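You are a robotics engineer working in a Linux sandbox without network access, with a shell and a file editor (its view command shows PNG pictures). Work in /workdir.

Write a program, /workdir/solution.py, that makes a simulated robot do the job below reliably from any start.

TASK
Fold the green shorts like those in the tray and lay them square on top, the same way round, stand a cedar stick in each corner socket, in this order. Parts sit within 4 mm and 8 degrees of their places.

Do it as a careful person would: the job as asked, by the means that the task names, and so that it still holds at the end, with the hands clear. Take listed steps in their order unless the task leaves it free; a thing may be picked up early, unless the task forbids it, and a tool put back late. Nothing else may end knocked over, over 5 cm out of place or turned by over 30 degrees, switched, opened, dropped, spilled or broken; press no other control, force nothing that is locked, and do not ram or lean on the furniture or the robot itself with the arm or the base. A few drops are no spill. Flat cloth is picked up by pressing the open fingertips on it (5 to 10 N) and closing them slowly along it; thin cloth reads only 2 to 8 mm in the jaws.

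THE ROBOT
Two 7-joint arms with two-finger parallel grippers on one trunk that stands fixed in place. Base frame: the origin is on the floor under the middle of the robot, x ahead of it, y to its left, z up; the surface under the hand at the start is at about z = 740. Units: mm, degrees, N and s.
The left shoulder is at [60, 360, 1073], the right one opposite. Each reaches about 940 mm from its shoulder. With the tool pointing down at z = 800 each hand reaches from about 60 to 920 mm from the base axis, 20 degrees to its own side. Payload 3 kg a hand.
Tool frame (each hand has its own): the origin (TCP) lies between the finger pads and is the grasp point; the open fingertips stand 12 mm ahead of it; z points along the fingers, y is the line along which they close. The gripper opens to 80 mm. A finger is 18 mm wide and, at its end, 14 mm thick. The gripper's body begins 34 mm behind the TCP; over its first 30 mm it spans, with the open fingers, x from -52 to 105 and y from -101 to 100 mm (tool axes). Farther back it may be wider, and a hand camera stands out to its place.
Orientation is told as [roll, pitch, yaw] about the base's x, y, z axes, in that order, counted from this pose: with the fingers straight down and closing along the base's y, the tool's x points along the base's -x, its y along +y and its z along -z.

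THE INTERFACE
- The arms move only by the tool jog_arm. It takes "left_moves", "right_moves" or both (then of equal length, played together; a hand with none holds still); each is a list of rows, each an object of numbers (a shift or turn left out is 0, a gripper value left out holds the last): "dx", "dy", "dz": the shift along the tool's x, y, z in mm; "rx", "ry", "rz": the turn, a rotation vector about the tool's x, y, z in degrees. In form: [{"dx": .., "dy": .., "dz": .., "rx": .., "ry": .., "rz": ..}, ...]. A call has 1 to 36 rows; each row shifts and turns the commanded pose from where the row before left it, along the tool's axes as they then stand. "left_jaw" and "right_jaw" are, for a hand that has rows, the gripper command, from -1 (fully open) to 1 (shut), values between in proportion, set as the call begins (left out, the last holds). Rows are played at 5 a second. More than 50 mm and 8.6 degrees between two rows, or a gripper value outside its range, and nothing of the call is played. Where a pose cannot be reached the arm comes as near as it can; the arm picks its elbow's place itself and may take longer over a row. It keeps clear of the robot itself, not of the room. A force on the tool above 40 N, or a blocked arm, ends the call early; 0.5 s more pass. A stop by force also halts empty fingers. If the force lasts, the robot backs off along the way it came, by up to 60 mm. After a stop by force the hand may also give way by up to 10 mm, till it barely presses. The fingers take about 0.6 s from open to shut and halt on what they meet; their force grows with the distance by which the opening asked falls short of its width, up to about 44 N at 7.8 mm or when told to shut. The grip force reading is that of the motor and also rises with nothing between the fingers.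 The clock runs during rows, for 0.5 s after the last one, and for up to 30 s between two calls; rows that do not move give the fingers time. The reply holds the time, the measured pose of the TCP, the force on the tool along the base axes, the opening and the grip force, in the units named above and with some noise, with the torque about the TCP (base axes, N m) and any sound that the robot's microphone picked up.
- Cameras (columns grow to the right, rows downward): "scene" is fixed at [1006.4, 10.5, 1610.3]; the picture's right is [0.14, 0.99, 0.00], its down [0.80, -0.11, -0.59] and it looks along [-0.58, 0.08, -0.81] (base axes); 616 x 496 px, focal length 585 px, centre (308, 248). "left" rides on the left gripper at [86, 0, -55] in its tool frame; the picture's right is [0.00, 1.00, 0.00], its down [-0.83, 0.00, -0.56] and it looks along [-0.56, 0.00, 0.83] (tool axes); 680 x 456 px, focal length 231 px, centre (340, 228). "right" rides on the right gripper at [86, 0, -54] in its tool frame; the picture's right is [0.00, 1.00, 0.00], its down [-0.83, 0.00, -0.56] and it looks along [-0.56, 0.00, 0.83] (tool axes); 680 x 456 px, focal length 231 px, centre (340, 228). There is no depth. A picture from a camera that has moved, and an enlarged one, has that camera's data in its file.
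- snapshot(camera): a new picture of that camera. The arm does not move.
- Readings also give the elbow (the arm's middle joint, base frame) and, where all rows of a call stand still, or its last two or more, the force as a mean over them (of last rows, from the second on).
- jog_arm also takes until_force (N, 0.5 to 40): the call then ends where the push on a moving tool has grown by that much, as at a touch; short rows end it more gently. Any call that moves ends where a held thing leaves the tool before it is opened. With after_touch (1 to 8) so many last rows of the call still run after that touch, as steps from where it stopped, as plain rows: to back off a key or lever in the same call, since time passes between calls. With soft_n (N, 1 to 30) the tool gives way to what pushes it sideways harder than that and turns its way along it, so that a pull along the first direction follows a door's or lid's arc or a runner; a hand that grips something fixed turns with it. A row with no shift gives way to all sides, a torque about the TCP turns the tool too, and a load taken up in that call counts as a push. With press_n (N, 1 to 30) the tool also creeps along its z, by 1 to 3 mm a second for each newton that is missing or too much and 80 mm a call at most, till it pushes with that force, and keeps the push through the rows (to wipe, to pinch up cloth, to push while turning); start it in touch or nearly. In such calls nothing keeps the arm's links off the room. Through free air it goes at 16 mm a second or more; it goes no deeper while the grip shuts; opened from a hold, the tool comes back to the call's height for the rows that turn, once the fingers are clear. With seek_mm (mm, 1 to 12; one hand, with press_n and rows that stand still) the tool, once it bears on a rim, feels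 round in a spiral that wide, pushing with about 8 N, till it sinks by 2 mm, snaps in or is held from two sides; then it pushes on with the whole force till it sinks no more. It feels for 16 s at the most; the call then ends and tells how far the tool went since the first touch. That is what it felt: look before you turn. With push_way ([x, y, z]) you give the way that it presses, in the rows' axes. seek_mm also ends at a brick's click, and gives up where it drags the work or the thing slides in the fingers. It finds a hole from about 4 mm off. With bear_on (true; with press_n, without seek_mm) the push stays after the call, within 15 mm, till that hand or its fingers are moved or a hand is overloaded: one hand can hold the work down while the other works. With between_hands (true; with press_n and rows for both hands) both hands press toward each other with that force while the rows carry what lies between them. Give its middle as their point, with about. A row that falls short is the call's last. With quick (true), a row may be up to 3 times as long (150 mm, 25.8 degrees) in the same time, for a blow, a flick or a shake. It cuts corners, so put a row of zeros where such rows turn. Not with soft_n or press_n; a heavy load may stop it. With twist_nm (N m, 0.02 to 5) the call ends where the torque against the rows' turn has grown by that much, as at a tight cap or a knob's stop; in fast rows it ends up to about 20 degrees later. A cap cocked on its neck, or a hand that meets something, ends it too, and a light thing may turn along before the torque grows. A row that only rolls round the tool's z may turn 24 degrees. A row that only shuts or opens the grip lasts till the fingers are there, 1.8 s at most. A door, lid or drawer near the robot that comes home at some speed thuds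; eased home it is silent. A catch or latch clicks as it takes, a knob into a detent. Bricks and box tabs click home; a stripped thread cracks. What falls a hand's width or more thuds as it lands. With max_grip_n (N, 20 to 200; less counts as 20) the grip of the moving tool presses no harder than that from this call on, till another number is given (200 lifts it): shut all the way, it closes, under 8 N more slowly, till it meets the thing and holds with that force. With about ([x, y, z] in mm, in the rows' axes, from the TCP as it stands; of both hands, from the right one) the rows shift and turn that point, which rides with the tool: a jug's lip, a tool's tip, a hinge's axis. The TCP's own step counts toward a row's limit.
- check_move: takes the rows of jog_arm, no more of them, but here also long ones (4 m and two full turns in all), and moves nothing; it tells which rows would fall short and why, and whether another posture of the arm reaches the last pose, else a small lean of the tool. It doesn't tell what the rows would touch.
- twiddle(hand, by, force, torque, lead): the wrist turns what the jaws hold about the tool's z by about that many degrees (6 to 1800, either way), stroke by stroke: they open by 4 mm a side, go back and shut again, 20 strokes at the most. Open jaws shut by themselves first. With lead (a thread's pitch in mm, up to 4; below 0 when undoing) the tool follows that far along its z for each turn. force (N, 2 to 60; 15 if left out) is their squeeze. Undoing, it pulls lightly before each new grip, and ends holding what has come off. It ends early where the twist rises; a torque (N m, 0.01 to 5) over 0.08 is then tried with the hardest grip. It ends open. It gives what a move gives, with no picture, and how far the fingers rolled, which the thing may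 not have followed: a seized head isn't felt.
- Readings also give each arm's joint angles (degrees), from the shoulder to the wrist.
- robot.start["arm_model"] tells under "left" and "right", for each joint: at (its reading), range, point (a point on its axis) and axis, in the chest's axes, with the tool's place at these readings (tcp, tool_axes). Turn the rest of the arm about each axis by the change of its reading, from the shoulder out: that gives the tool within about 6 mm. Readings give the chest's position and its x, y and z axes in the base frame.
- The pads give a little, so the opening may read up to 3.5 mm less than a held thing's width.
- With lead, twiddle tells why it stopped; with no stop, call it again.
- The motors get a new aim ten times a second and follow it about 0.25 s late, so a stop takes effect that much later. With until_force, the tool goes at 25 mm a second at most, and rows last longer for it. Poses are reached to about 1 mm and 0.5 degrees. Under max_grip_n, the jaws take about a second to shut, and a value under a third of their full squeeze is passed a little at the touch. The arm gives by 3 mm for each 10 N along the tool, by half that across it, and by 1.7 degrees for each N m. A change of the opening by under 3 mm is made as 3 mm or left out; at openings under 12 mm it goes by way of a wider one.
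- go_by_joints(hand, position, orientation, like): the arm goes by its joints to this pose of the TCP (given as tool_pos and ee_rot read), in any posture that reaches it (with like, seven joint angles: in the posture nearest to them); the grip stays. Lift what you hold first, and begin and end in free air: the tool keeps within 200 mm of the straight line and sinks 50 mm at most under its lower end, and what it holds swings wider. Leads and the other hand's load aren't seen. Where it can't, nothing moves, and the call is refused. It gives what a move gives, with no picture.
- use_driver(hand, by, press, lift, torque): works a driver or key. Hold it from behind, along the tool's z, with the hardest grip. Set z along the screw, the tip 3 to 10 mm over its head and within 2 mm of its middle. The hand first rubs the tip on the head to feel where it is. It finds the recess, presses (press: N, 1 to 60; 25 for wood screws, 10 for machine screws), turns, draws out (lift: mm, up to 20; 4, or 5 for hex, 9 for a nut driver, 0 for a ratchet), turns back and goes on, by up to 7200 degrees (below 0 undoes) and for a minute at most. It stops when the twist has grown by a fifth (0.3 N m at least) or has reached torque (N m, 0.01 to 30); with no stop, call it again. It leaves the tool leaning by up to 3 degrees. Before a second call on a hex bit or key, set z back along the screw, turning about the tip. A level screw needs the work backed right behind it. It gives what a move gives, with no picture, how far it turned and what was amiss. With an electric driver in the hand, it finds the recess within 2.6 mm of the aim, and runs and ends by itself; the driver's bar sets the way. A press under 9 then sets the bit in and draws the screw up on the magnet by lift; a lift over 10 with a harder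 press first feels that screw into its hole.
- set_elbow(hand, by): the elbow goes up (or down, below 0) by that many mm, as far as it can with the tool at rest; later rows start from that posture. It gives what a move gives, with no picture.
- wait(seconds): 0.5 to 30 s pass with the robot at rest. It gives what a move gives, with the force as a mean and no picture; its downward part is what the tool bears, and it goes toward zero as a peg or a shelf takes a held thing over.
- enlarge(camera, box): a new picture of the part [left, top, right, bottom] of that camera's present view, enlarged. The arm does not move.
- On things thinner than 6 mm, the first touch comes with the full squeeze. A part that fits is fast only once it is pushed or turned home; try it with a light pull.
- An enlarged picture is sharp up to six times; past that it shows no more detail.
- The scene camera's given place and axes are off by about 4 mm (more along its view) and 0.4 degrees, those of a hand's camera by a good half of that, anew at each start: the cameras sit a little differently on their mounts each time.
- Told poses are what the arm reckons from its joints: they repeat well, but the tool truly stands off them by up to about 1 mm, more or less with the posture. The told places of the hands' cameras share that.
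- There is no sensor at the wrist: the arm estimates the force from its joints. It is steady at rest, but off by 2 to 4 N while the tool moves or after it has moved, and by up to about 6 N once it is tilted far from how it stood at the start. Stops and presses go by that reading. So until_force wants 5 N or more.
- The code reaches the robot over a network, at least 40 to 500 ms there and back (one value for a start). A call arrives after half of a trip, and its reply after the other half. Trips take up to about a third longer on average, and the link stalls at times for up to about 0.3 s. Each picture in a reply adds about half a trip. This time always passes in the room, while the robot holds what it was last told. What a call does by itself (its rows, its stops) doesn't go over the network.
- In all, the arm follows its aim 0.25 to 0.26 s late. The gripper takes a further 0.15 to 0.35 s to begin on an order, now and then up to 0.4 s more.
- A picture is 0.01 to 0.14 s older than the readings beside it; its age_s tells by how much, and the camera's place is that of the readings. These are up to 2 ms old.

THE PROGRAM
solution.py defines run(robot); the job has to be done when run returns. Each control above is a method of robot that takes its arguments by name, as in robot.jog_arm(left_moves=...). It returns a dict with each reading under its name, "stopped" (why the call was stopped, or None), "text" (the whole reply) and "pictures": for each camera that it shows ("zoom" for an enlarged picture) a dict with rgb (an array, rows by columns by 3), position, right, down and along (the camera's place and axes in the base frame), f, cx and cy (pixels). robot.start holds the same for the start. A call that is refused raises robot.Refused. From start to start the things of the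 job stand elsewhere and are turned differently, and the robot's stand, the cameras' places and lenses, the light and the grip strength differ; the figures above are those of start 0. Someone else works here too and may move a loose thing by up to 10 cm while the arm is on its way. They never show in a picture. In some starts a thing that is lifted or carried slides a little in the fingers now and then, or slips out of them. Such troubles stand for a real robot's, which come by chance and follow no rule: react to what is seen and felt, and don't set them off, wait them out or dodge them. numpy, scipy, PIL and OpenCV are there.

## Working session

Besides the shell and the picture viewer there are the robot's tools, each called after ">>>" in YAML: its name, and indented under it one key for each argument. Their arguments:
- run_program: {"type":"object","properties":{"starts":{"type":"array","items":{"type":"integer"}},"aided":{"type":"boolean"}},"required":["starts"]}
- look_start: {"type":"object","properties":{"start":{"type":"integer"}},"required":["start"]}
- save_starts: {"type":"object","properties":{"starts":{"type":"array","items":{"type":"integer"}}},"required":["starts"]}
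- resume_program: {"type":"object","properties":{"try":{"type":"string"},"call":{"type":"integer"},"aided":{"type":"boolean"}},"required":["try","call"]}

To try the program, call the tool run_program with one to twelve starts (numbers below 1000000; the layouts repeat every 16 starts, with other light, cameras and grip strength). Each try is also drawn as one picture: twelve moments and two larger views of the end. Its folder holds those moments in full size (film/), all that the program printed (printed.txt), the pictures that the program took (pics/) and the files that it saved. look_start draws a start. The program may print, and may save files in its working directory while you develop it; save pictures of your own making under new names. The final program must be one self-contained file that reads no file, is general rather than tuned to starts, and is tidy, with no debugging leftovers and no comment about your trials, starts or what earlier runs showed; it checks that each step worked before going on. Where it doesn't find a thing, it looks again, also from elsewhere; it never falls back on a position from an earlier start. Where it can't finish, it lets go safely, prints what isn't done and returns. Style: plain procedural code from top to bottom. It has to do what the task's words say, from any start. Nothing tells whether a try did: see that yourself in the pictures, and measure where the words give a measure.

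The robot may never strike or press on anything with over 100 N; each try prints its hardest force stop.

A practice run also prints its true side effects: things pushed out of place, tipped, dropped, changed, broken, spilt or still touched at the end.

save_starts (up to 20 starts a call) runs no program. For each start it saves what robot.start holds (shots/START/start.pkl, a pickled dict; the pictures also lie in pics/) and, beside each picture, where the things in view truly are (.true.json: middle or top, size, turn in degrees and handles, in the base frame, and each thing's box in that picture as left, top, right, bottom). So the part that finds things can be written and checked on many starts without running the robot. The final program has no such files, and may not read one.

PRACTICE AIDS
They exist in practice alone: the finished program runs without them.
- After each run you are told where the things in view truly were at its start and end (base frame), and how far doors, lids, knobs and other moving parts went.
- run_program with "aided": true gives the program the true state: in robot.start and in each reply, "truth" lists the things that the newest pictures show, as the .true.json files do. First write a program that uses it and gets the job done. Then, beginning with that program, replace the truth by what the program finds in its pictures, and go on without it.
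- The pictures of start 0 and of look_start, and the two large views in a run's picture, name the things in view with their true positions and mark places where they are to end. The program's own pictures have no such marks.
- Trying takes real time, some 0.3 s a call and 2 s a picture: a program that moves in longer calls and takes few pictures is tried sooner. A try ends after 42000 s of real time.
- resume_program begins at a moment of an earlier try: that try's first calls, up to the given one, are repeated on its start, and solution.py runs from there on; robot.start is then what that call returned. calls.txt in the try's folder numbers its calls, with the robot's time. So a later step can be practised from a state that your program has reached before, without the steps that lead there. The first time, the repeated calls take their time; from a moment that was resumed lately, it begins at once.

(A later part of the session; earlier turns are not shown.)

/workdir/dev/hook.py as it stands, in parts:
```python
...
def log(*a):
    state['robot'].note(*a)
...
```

```bash
cd /workdir; cat dev/e9.py; cat dev/sheet.py dev/plans.py dev/lg.py dev/ft.py; cat tmp/f9.py; cat dev/fake.py
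```

```text
class Failed(Exception): pass
def both(*pairs, **kw):
    return move({h: [p[h] for p in pairs] for h in pairs[0]}, **kw)
def need(ok, what):
    if not ok: raise Failed(what)
def pinch(ps, width, name):
    need(move({h: [raised(p, 100), p] for h, p in ps.items()}, ease=3, **{h + '_jaw': jaw(width) for h in ps}), name + ' approach')
    log(name, 'aim', *[p[:4] for p in ps.values()])
    grip({h: width for h in ps}, rows=4, press_n=7)
    grip({h: 0 for h in ps}, rows=5, press_n=7, max_grip_n=100)
    tag(name); [snapshot(h) for h in ps]
    move({h: [raised(pose_of(h), 40)] for h in ps}, step=25)
    need(all(opening(h) > 1 for h in ps), name + ' missed')
def top(hand, xy, name, height=420, others={}):
    move({hand: [raised(pose_of(hand), max(0, 880 - pose_of(hand)[2])), viewpoint(hand, np.array(xy), TABLE, height)], **others}, ease=3)
    tag(name); return cloth_in(snapshot(hand), xy)
def at_tip(hand, points, way, near, depth=22):
    tip, inward = tip_of(points, way)
    yaw = near + wrap(heading(inward) - near)
    return reaching(hand, pose(tip + depth * inward, 757, yaw), 24)
def trail(start, way, length, laid, yaw):
    marks = [(0, length + 25), (35, length - 35), (110, length - 65), (laid + 70, length - laid + 15)]
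    return [reaching('left', pose(start + way * a, TABLE + h, yaw), 50) for a, h in marks]
def pair(x, y, half, z, yaw, most=80, lean=0):
    return {h: reaching(h, pose((x, y + SIDE[h] * half), z, yaw[h], (lean, 0)), most) for h in HANDS}
def run(robot):
    spy = begin(robot)
    try: work(robot)
    except Failed as e: print('FAILED', e); tag('failed'); snapshot('scene')
def work(robot):
    T0 = np.array(true('storage tray')[0]['centre'][:2]); B = np.array(true('folded blue shorts')[0]['centre'][:2]); xe = T0[0] - 320
    T = np.array([665, max(-240.0, T0[1] - 130)]) if T0[0] > 650 else T0
    shifted = np.any(T != T0); B = B + T - T0
    sticks = {tuple(t['centre']): t for t in true('cedar stick')}.values(); spots = [(max(T0[0] - 270, 450) + 70 * i, T0[1] - 345) for i in (3, 2, 1, 0)]
    xy = np.array(G()['centre'][:2]); phi = heading(np.array(G()['neck'][:2]) - xy)
    move({'left': [pose((420, 560), 1050, 0)]})
    for t in sorted(sticks, key=lambda t: t['centre'][1]):
        c = np.array(t['centre'])
        if c[1] - T[1] > 90 or shifted:
            p = pose(c, 787, wrap(t['yaw'], 90)); move({'right': [raised(p, 90), p]}, right_jaw=jaw(55)); grip({'right': 0})
            q = pose(spots.pop(0), 788, 0); move({'right': [raised(p, 75), raised(q, 75), q]}, ease=3); grip({'right': 55}); move({'right': [raised(pose_of('right'), 70)]})
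    rest = pose((450, T[1] - 60), 1020, 60)
    P = top('left', xy, 'heap', others={'right': [rest, rest]}); xy = P.mean(axis=0); yaw = phi - 58
    move({'left': [pose(xy, 870, yaw), pose(xy, 772, yaw)]}, left_jaw=jaw(70)); grip({'left': 0})
    S = np.array([max(xe + 125, 450), T[1] + 310]); S1 = np.array([S[0], T0[1] + 400 if shifted and T0[1] > T[1] else T[1] + 430]); path = trail(S1, unit(70), 400, 290, 0)
    need(move({'left': [pose(xy, 1130, 0), path[0]]}, ease=4) and move({'left': path[1:]}, step=40, ease=3), 'lay1'); grip({'left': 60})
    if shifted:
        ps = {h: pose(T0 + [-197.5, 110 * SIDE[h]], 772, -90 * SIDE[h]) for h in HANDS}
        move({h: [raised(pose_of(h), 80), raised(p, 110), p] for h, p in ps.items()}, left_jaw=jaw(36), right_jaw=jaw(36)); grip({'left': 0, 'right': 0})
        move({h: [p + [*(T - T0), 0, 0, 0, 0]] for h, p in ps.items()}, step=20, ease=3); grip({'left': 36, 'right': 36})
        move({'left': [raised(pose_of('left'), 120)], 'right': [raised(pose_of('right'), 120)]})
    P = top('left', S1 + unit(70) * 90, 'lay1', 380, {'right': [rest, rest]})
    p = at_tip('left', P, -unit(70), 20); pinch({'left': p}, 64, 'h1')
    way = unit(65); path = trail(S, way, 680, 260, -20); axis = unit(p[3])
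    need(move({'left': [pose(p[:2] + axis * 60, 1000, p[3]), reaching('left', pose(p[:2] + axis * 100, 1400, -20), 50), path[0]]}, ease=5, rest=2) and move({'left': path[1:]}, step=40, ease=3), 'lay2')
    P = top('right', S + way * 50, 'lay2', 330)
    p = at_tip('right', P, -way, 70); pinch({'right': p}, 64, 'h2')
    yc = T[1] + 512; x0 = max(xe + 70, 400); out = {'left': -90, 'right': 90}; x1 = min(x0 + 390, 825)
    hems = lambda x, z: pair(x, yc - 20, 270, z, out)
    need(both({'left': pose_of('left') + [-40, 0, 60, -20, 0, 0], 'right': raised(p, 200)}, hems(x0 + 40, 1290), hems(x0 - 15, 1235), ease=4, rest=3), 'stretch')
    tag('stretched'); snapshot('scene')
    need(both(hems(x0 + 25, 1160), hems(x0 + 110, 1120), hems(x1, 1210 - (x1 - x0)), step=35, ease=3), 'layH')
    grip({'left': 70, 'right': 70})
    aside = lambda: {'right': [raised(pose_of('right'), 130), pose((430, T[1] + 50), 1000, 90)]}
    P = top('left', (x0 + 90, yc - 20), 'flatH', 450, aside())
    ps = {h: at_tip(h, P, unit(180 - 25 * SIDE[h]), 0) for h in HANDS}
    for h in HANDS: ps[h][3] = -45 * SIDE[h]
    pinch(ps, 64, 'waist')
    xb = np.clip(xe + 35, 365, 410); diag = {'left': -45, 'right': 45}
    waist = lambda x, z, y=yc, most=80: pair(x, y, 172, z, diag, most, 15)
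    need(both(waist(x0 + 150, 1100, yc - 40), waist(xb + 400, 1260, yc - 70), waist(xb + 455, 1225, yc - 80), ease=4, rest=3), 'hangW')
    tag('waisthang'); snapshot('scene')
    need(both(waist(xb + 425, 1150, yc - 70), waist(xb + 350, 1105, yc - 50), waist(xb + 60, 830, yc, 10), waist(xb, 764, yc, 0), step=35, ease=3), 'layW')
    held = {h: pose_of(h)[:2] for h in HANDS}
    grip({'left': 60, 'right': 60})
    P = top('left', (xb + 220, yc), 'flatW', 480, aside())
    ps = {}
    for h in HANDS:
        ring = P[(np.abs(np.linalg.norm(P - held[h], axis=1) - 268) < 2) & (P[:, 0] > held[h][0])]
        edge = ring[np.argmax(SIDE[h] * ring[:, 1])]
        ps[h] = reaching(h, pose(edge - [0, 16 * SIDE[h]], 757, 90), 16)
    pinch(ps, 44, 'seams')
    xf = max(xe + 85, 380); half = 254; inward = {'left': 90, 'right': 90}
    seams = lambda x, z, most=60: pair(x, yc, half, z, inward, most, 12)
    need(both({h: raised(p, 170) for h, p in ps.items()}, seams(xf + 220, 1070), seams(xf + 300, 1045), ease=4, rest=3), 'hangS')
    tag('crosshang'); snapshot('scene')
    need(both(seams(xf + 280, 990), seams(xf + 225, 940), seams(xf + 160, 890, 10), seams(xf + 55, 805, 0), seams(xf, 760, 0), step=30, ease=3), 'layS')
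    grip({'right': 44}); SR = pose_of('right')
    P = top('right', (xf + 100, yc - 150), 'crossed', 380)
    away = pose((430, T[1] - 50), 1000, 60); move({'right': [away]})
    C = np.array([xf, yc, 760.0]); R = half - 6
    arc = [pose(C[:2] + R * np.cos(np.radians(e)) * unit(a), C[2] + R * np.sin(np.radians(e)), a) for a, e in [(88, 15), (70, 40), (35, 58), (0, 62), (-35, 55), (-55, 40), (-72, 20)]]
    need(move({'left': arc + [pose(SR[:2], 768, -90, (12, 0))]}, step=30, ease=3), 'flip')
    grip({'left': 44})
    P = top('left', (xf + 80, yc - 130), 'flipped', 380)
    ps = {'right': at_tip('right', P, unit(-135), 45, 20), 'left': at_tip('left', P[P[:, 0] < xf + 90], unit(140), -45, 20)}
    for h in HANDS: ps[h][3:] = [-45 * SIDE[h], 0, -10 * SIDE[h]]
    pinch(ps, 76, 'corners')
    half = np.linalg.norm(ps['left'][:2] - ps['right'][:2]) / 2 + 2; xp = B[0] - 138 + 14; yp = B[1] + 155 - 14 - half
    def pack(x, z, y=yp, most=70):
        return {h: reaching(h, pose((x, y + SIDE[h] * half), z, diag[h], (10, -10 * SIDE[h])), most, unit(0)) for h in HANDS}
    need(both({h: raised(p, 170) for h, p in ps.items()}, pack(xf + 110, 1110, yc - 200), pack(xp + 200, 1115), pack(xp + 295, 1080), ease=4, rest=4), 'hangP')
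    tag('packhang'); snapshot('scene'); snapshot('left'); snapshot('right'); log('held', opening('left'), opening('right'))
    need(both(pack(xp + 275, 1025), pack(xp + 220, 975), pack(xp + 160, 928, most=30), pack(xp + 55, 845, most=10), pack(xp, 803, most=10), step=30, ease=3), 'layP')
    grip({'left': 60, 'right': 60})
    move({h: [raised(pose_of(h), 120)] for h in HANDS}); move({'left': [pose((450, 300), 1050, 0)]})
    top('right', B, 'end', 420); close_up('right', [*B, 790], 230); snapshot('scene')
    H = np.array(G()['own_corners']); print('rel', (H - [*B, 778]).astype(int).tolist(), (np.array(G()['neck']) - [*B, 778]).astype(int).tolist(), G()['top_z'])
# usage: sheet.py out cols width tag[,tag] rundirs...   (tags may carry :index)
import sys,glob,pickle,cv2,numpy as np
def load(f):
    q=pickle.load(open(f,'rb')); q['rgb']=cv2.imdecode(q['rgb'],1); return q
def pics(d,tag):
    out=[]
    for f in sorted(glob.glob(d+'/p[0-9]*.pkl')):
        q=pickle.load(open(f,'rb'))
        if q['tag']==tag or tag=='*':
            q['rgb']=cv2.imdecode(q['rgb'],1); q['name']=d.split('start')[-1].strip('/')+' '+f[-7:-4]+' '+q['tag']; out.append(q)
    return out
def sheet(out,cols,w,items,gamma=0.8):
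    ims=[]; h=int(w*items[0][0].shape[0]/items[0][0].shape[1])
    for im,name in items:
        s=min(w/im.shape[1],h/im.shape[0]); im=cv2.resize(im,None,fx=s,fy=s,interpolation=cv2.INTER_AREA if s<1 else cv2.INTER_CUBIC)
        c=np.zeros((h,w,3),np.uint8); im=im[:h,:w]; c[:im.shape[0],:im.shape[1]]=(255*(im[...,::-1]/255.)**gamma).astype(np.uint8)
        cv2.putText(c,name,(3,13),0,0.45,(0,0,0),3); cv2.putText(c,name,(3,13),0,0.45,(0,255,255),1); ims.append(c)
    while len(ims)%cols: ims.append(np.zeros_like(ims[0]))
    cv2.imwrite(out,np.vstack([np.hstack(ims[i:i+cols]) for i in range(0,len(ims),cols)]))
if __name__=='__main__':
    items=[]
    for d in sys.argv[5:]:
        for t in sys.argv[4].split(','):
            ps=pics(d,t.split(':')[0])
            if ':' in t:
                i=int(t.split(':')[1]); ps=[ps[i]] if -len(ps)<=i<len(ps) else [dict(rgb=np.zeros((456,680,3),np.uint8),name='-')]
            items+=[(p['rgb'],p['name']) for p in ps]
    sheet(sys.argv[1],int(sys.argv[2]),int(sys.argv[3]),items)
# usage: plans.py out cols px radius tag[:i],.. rundirs : overhead views round the cloth, true corners marked (H red, W blue, N yellow)
import sys; sys.path.insert(0,'/workdir/dev'); from sheet import *
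exec(open('/workdir/dev/core_motion.py').read()+open('/workdir/dev/core_see.py').read())
R=float(sys.argv[4]); px=int(sys.argv[3]); items=[]
for d in sys.argv[6:]:
    for t in sys.argv[5].split(','):
        ps=pics(d,t.split(':')[0]); i=int((t+':0').split(':')[1])
        if len(ps)<=i: items.append((np.zeros((px,px,3),np.uint8),'-')); continue
        p=ps[i]; z=785 if t.startswith('end') else 748; P=cloth_in(p,(600,100),700,z); c=(P.min(0)+P.max(0))/2 if len(P) else np.array([600,200.]); cell=2*R/px
        im=np.ascontiguousarray(overhead(p,z,c,R,cell)[0][:px,:px])
        for g in p['truth'] or []:
            if 'own_corners' in g:
                for q,col in zip(g['own_corners']+[g['neck']],[(255,0,0)]*2+[(0,80,255)]*2+[(255,255,0)]):
                    cv2.circle(im,(int((q[1]-c[1]+R)/cell),int((q[0]-c[0]+R)/cell)),3,col,-1)
        items.append((im,p['name']))
sheet(sys.argv[1],int(sys.argv[2]),px,items)
# usage: lg.py tags rundirs : for each tag, the last jog before it (openings) and the truth
import sys,re
tags=sys.argv[1].split(',')
for d in sys.argv[2:]:
    last={}; seen=set(); print(d.split('start')[-1])
    for l in open(d+'/log.txt'):
        for m in re.finditer(r'\| ([LR])\[\d+\] \[([^\]]*)\] \[[^\]]*\] F\[([^\]]*)\] w([\d.]+)',l):
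            last[m[1]]=f"{m[1]}{[round(float(v)) for v in m[2].split(',')]} Fz{m[3].split(',')[2].strip()} w{m[4]}".replace(', ',',')
        m=re.search(r'tag=(\w+)(.*)',l)
        if m and m[1] in tags and m[1] not in seen and 'TRUE' in l:
            seen.add(m[1]); print('  ',m[1],last.get('L'),last.get('R'),m[2].replace(', ',',').replace('TRUE ','').split(' top')[0])
# usage: ft.py rundir first last : compact poses/forces per call
import sys,re
for l in open(sys.argv[1]+'/log.txt'):
    m=re.match(r'(\d+) t=',l)
    if m and int(sys.argv[2])<=int(m[1])<=int(sys.argv[3]) and 'jog' in l:
        s=m[1]
        for q in re.finditer(r'\| ([LR])\[(\d+)\] \[([^\]]*)\] \[[^\]]*\] F\[([^\]]*)\] w([\d.]+)',l):
            f=lambda t:','.join(str(round(float(v))) for v in t.split(',')); s+=f" {q[1]}{q[2]} {f(q[3])} F{f(q[4])} w{q[5]}"
        print(s,'STOP' if 'STOP' in l else '')
import sys,os; sys.path.insert(0,'/workdir/dev'); os.makedirs('/workdir/tmp/fk',exist_ok=True); os.chdir('/workdir/tmp/fk')
from fake import Fake
import cv2
src=open('/workdir/solution.py').read()
for k in map(int,sys.argv[1:]):
    ns={}; exec(src,ns); np=ns['np']; r=Fake(k); print('start',k)
    T0=np.array([t for t in r.start['truth'] if t['name']=='storage tray'][0]['centre'][:2]); g=[t for t in r.start['truth'] if t['name']=='green shorts'][0]
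    def poly(pts):
        m=np.zeros((1000,1000),np.uint8); cv2.fillPoly(m,[(np.array(pts)/2+[0,400]).astype(np.int32)],1); j,i=np.nonzero(m); return np.c_[i*2.,j*2.-800]
    def cloth_in(pic,c,**k):
        t=ns['state']['robot'].tag; c=np.array(c,float); u=ns['unit']
        if t=='heap': return poly([c+[100,0],c+[0,100],c-[100,0],c-[0,100]])
        if t in('lay1','lay2'): return poly([c-u(70)*90,c+u(20)*150,c+u(120)*150])
        if t=='flatH': return poly([c+[-90,185],c+[-90,-185],c+[300,-300],c+[300,300]])
        if t=='flatW': return poly([c+[-235,185],c+[-235,-185],c+[220,-300],c+[220,300]])
        if t=='flipped': return poly([c+[-95,130],c+[-95,-140],c+[80,-190],c+[180,130]])
        return poly([c+[100,0],c+[0,100],c-[100,0],c-[0,100]])
    ns['cloth_in']=cloth_in; ns['G']=lambda:g
    old=ns['tag']; ns['tag']=lambda t:(old(t),print(' .',t,end=''))
    ns['run'](r); print(r.r['clock'])
# kinematic stand-in: checks rows, reach and joint limits offline (no physics)
import sys,pickle,json,numpy as np,os
sys.path.insert(0,'/workdir/dev'); import kin
from scipy.spatial.transform import Rotation as Rot
class Refused(Exception): pass
class Fake:
    Refused=Refused
    def __init__(s,k):
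        s.start=pickle.load(open(f'/workdir/shots/{k}/start.pkl','rb')); th={}
        for c in ('scene','left','right'):
            for t in json.load(open(f'/workdir/shots/{k}/pics/000_{c}.true.json'))['things']: th[(t['name'],tuple(t['centre']))]=t
        s.start['truth']=list(th.values()); s.r=dict(s.start); s.r['pictures']={}
        s.q={h:np.array(s.start[h+'_joint angles']) for h in ('left','right')}
    def jog_arm(s,**kw):
        n=0
        for h in ('left','right'):
            if h+'_moves' not in kw: continue
            p=np.array(s.r[h+'_tool_pos'],float); R=Rot.from_euler('xyz',s.r[h+'_ee_rot'],degrees=True).as_matrix()@np.diag([-1.,1,-1]); worst=(0,0); n=len(kw[h+'_moves']); assert 1<=n<=36
            for row in kw[h+'_moves']:
                d=np.array([row.get(k,0) for k in('dx','dy','dz')]); w=np.array([row.get(k,0) for k in('rx','ry','rz')],float)
                assert np.linalg.norm(d)<=50 and (np.linalg.norm(w)<=8.6 or (abs(w[2])<=24 and not w[:2].any() and not d.any())),row
                p=p+R@d; R=R@Rot.from_rotvec(w,degrees=True).as_matrix()
                s.q[h],e,a=kin.ik(h,p,R,s.q[h],iters=40); worst=max(worst,(round(e),round(a)))
            if worst[0]>2 or worst[1]>1: print('   SHORT',h,worst,p.round(),s.q[h].round())
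            s.r[h+'_tool_pos']=p.round(1).tolist(); s.r[h+'_ee_rot']=Rot.from_matrix(R@np.diag([-1.,1,-1])).as_euler('xyz',degrees=True).round(2).tolist(); s.r[h+'_joint angles']=s.q[h].tolist()
            if h+'_jaw' in kw: s.r[h+'_grip_width']=max(3,(1-kw[h+'_jaw'])*40)
        s.r['clock']=round(s.r['clock']+n*.2+.8,1); return dict(s.r)
    def snapshot(s,camera):
        s.r['clock']=round(s.r['clock']+.4,1); return dict(s.r,pictures={camera:s.start['pictures'][camera]})
    def enlarge(s,camera,box):
        s.r['clock']=round(s.r['clock']+.4,1); return dict(s.r,pictures={'zoom':s.start['pictures'][camera]})
```

View /workdir/start0/pics/000_scene.png

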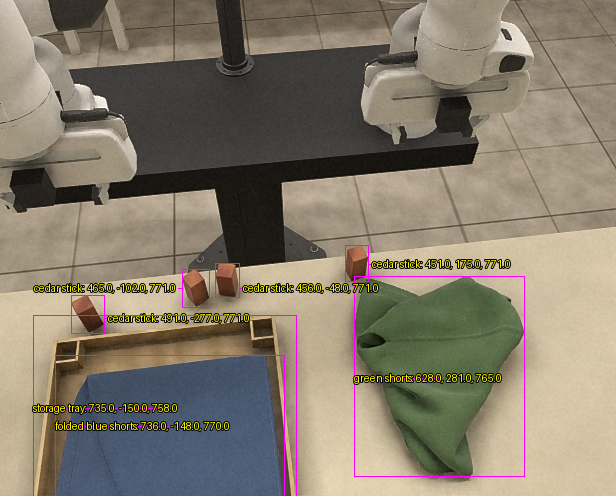

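```bash
cd /workdir; ls runs; ls runs/* | tail -20; d=$(ls -d runs/012*); echo $d; ls $d* | head -40
```

```text
002_start9
003_start9
004_start9
005_start10
005_start15
005_start9
006_start10
006_start11
006_start12
006_start14
006_start15
006_start4
006_start5
006_start9
007_start10
007_start11
007_start15
007_start25
007_start26
007_start27
007_start31
007_start9
009_start10
009_start11
009_start15
009_start25
009_start26
009_start27
009_start31
009_start42
009_start43
009_start47
009_start58
009_start9
010_start0
010_start10
010_start11
010_start12
010_start15
010_start2
010_start3
010_start4
010_start6
010_start7
010_start8
010_start9
011_start4
012_start0
012_start10
012_start11
012_start12
012_start15
012_start2
012_start25
012_start26
012_start31
012_start4
012_start6
012_start9
p039.pkl
p040.pkl
p043.pkl
p047.pkl
p051.pkl
p052.pkl
p055.pkl
p059.pkl
p064.pkl
p068.pkl
p069.pkl
p072.pkl
p073.pkl
p074.pkl
p080.pkl
p081.pkl
p082.pkl
pics
printed.txt
solution.py
runs/012_start0 runs/012_start10 runs/012_start11 runs/012_start12 runs/012_start15 runs/012_start2 runs/012_start25 runs/012_start26 runs/012_start31 runs/012_start4 runs/012_start6 runs/012_start9
runs/012_start0:
calls.txt
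film
film.png
log.txt
p023.pkl
p035.pkl
p039.pkl
p044.pkl
p048.pkl
p051.pkl
p055.pkl
p059.pkl
p060.pkl
p063.pkl
p065.pkl
pics
printed.txt
solution.py

runs/012_start10:
calls.txt
film
film.png
log.txt
p008.pkl
p015.pkl
p019.pkl
p024.pkl
p028.pkl
p031.pkl
p035.pkl
p039.pkl
p040.pkl
p043.pkl
p047.pkl
p051.pkl
p052.pkl
p055.pkl
p059.pkl
```

```bash
cd /workdir; python dev/plans.py tmp/a.png 6 320 380 flatH,flatW,crossed,flipped,end runs/012_start{10,12,4,6}; python dev/plans.py tmp/b.png 6 300 400 lay1,lay2 runs/012_start{0,10,11,12,15,2,25,26,31,4,6,9}
```

```text
(no output)
```

View /workdir/tmp/a.png

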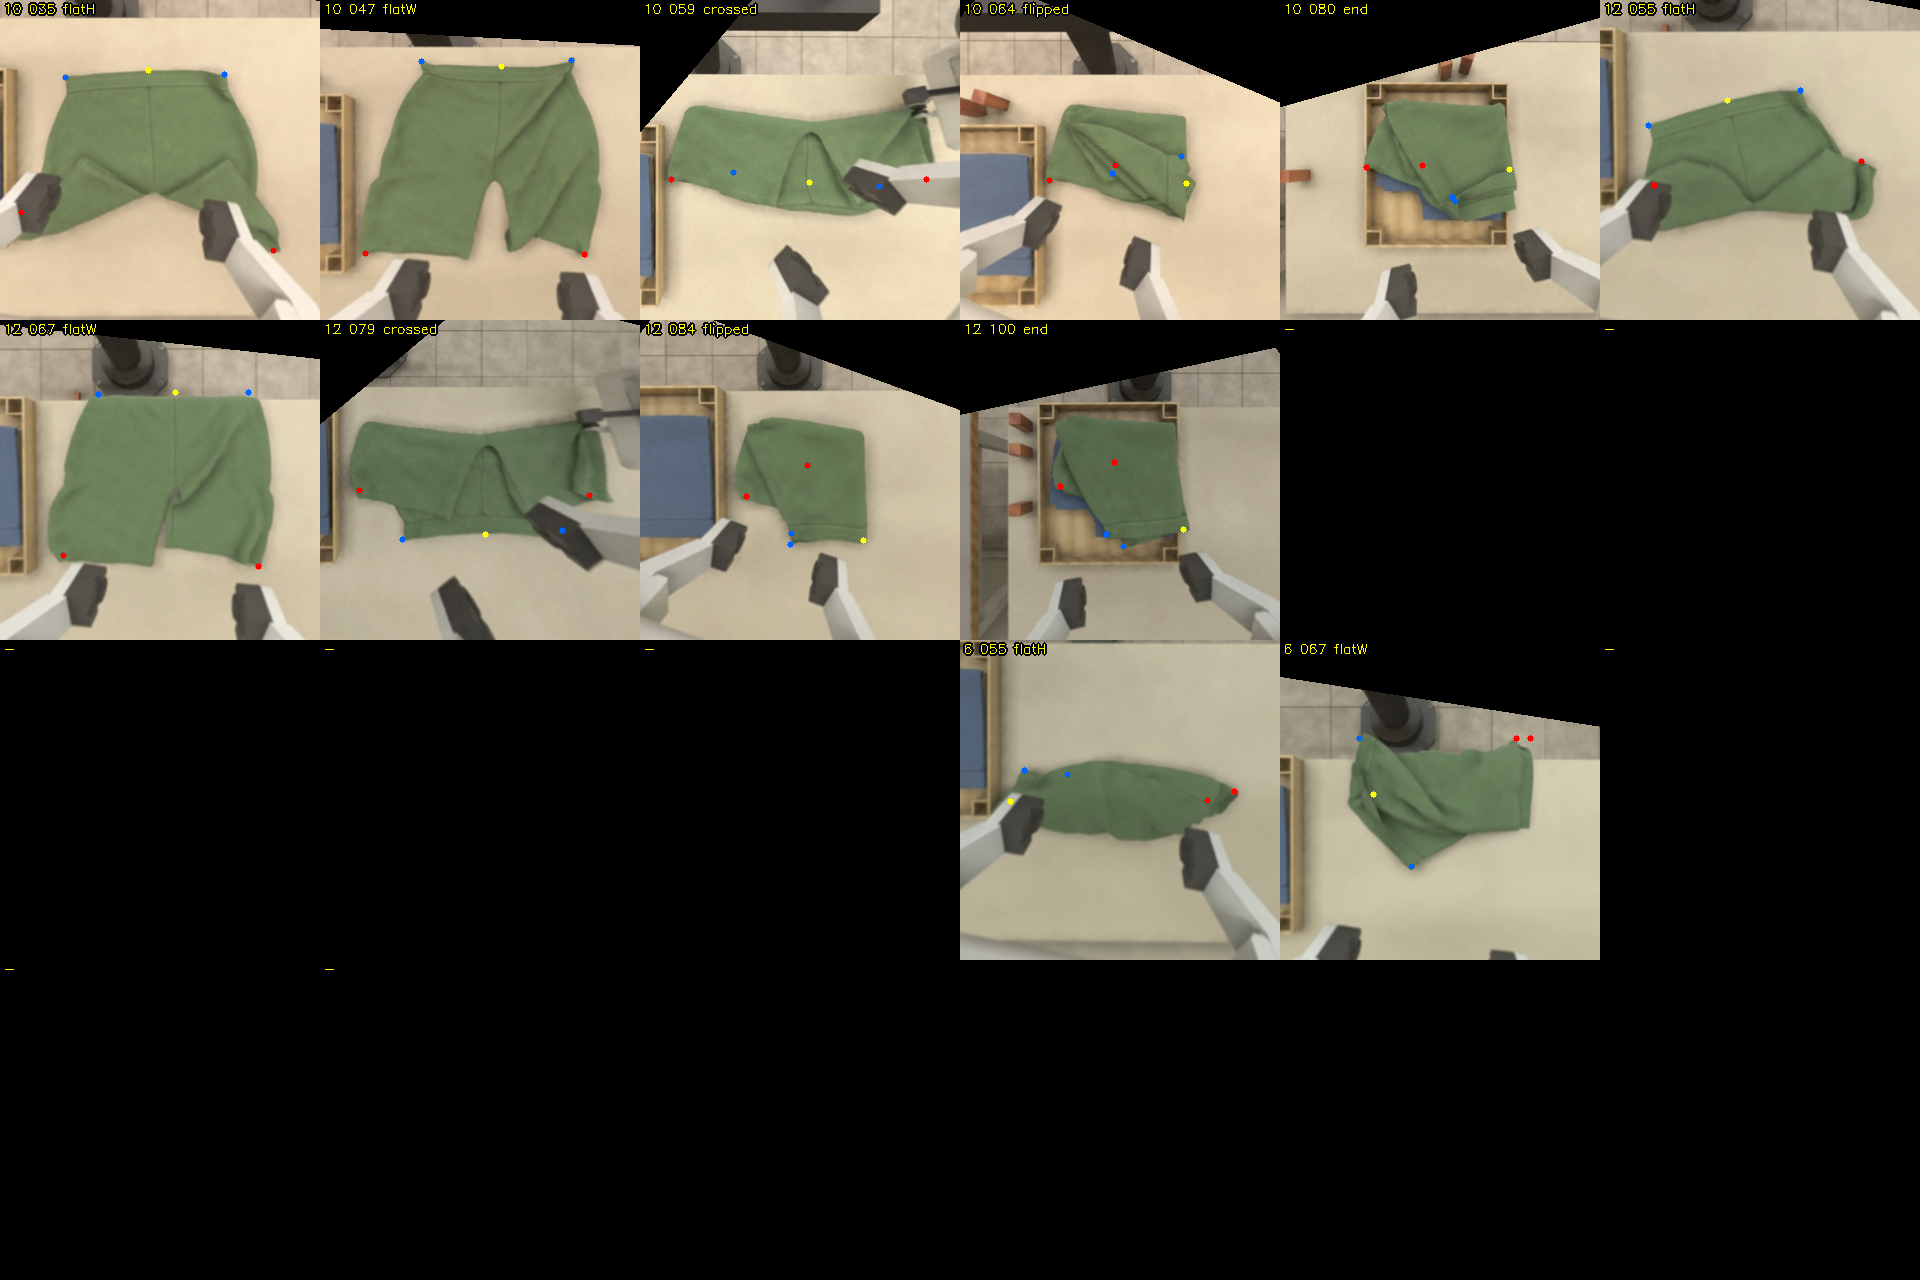

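View /workdir/tmp/b.png

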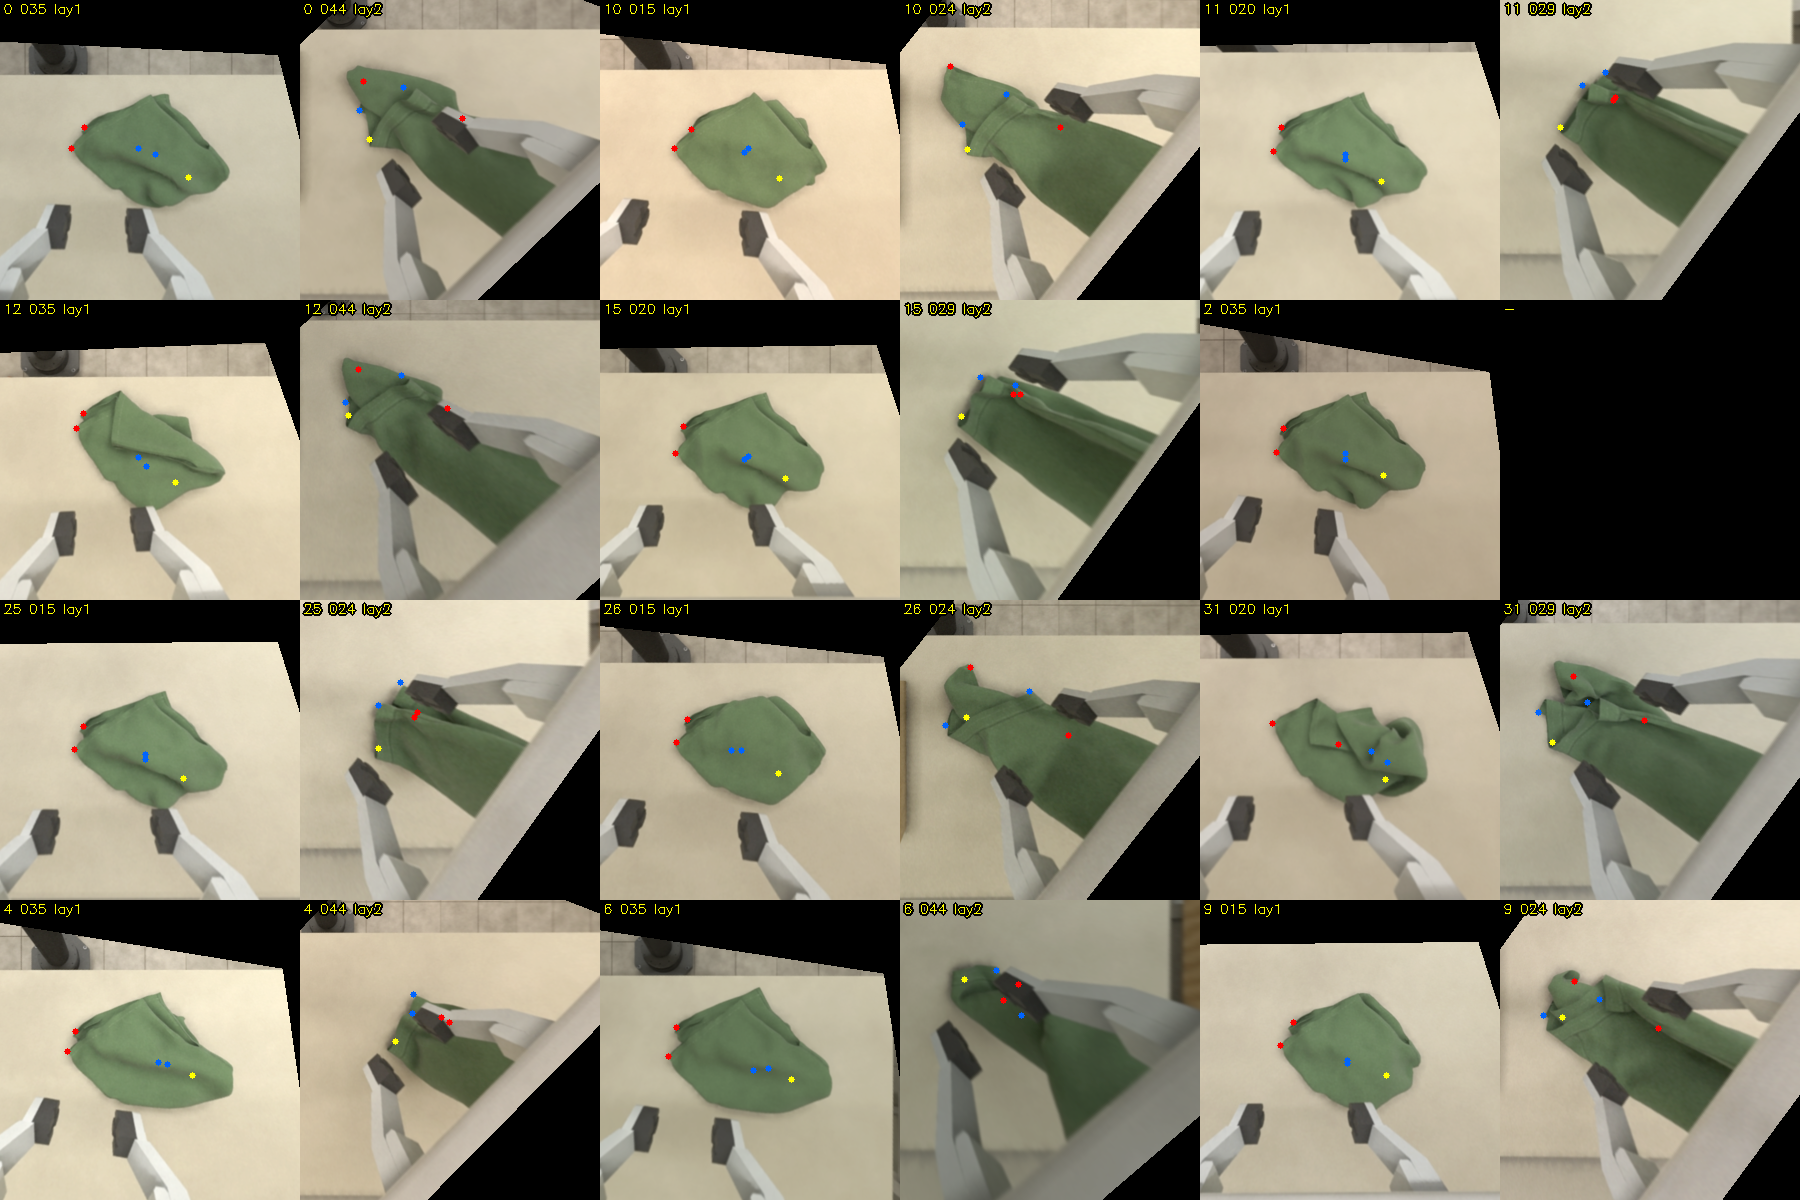

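```bash
cd /workdir
for s in 0 10 11 12 15 2 25 26 31 4 6 9; do d=runs/012_start$s; echo -n "$s: "; python - $d <<'E'
import sys,re
L=open(sys.argv[1]+'/log.txt').read().split('\n'); out=[]
for i,l in enumerate(L):
    m=re.search(r'tag=(h1|h2|waist|seams|corners)\b',l)
    if m and 'jog' in L[i+1]:
        out.append(m[1]+' '+'/'.join(re.findall(r' w([\d.]+)',L[i+1]))+' >'+'/'.join(re.findall(r' w([\d.]+)',L[i+2])))
print(' | '.join(out), open(sys.argv[1]+'/printed.txt').read().strip()[-70:].replace('\n',' '))
E
done; python dev/sheet.py tmp/a.png 5 380 h1:0,h2:0,stretched,flatH,waisthang runs/012_start{0,10,12,26,31,9}
```

```text
0: h1 3.4 >3.2 | h2 4.9 >3.2/4.8 | waist 4.2/6.1 >4.2/7.0 FAILED layW
10: h1 3.2 >3.2 | h2 3.6 >3.2/3.4 | waist 4.6/5.2 >3.2/5.0 | seams 4.2/3.6 >4.4/3.6 | corners 4.8/4.8 >4.8/4.8  -37, 10], [4, -171, 1], [76, 33, 1], [86, 41, 68]] [10, 169, 4] 847.0
11: h1 4.5 >4.2 | h2 0.0 > FAILED h2 missed
12: h1 2.7 >2.7 | h2 6.9 >2.7/6.3 | waist 3.3/5.4 >3.3/5.4 | seams 2.7/5.1 >2.7/5.1 | corners 4.2/5.1 >3.9/5.4 11], [8, -115, 15], [151, 36, -2], [122, -4, 30]] [111, 177, 18] 829.0
15: h1 6.1 >6.1 | h2 0.0 > FAILED h2 missed
2: h1 6.7 >0.0 FAILED lay2
25: h1 4.3 >4.2 | h2 0.0 > FAILED h2 missed
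26: h1 3.4 >3.4 | h2 5.9 >3.4/4.7 | waist 4.7/7.4 >4.7/7.4 | seams 4.3/9.0 >4.7/8.4 | corners 6.8/8.7 >6.8/8.7 , 11], [-56, -60, 5], [143, 116, -11], [-90, 45, 9]] [56, 87, 8] 840.0
31: h1 3.3 >3.3 | h2 4.8 >3.3/4.4 | waist 6.3/6.3 >0.0/4.8 FAILED hangW
4: h1 6.5 >5.9 | h2 7.6 >5.4/0.0 FAILED stretch
6: h1 3.7 >3.4 | h2 4.1 >3.4/3.7 | waist 6.8/3.1 >6.5/3.1 | seams 1.7/2.0 >1.7/2.0 FAILED layS
9: h1 2.9 >2.9 | h2 6.1 >2.9/6.1 | waist 4.6/4.3 >4.6/4.3 | seams 4.1/3.2 >1.7/3.2 | corners 7.0/5.2 >7.0/4.9 6], [-89, -260, -13], [114, -48, 1], [156, 140, 20]] [-4, 59, 3] 835.0
```

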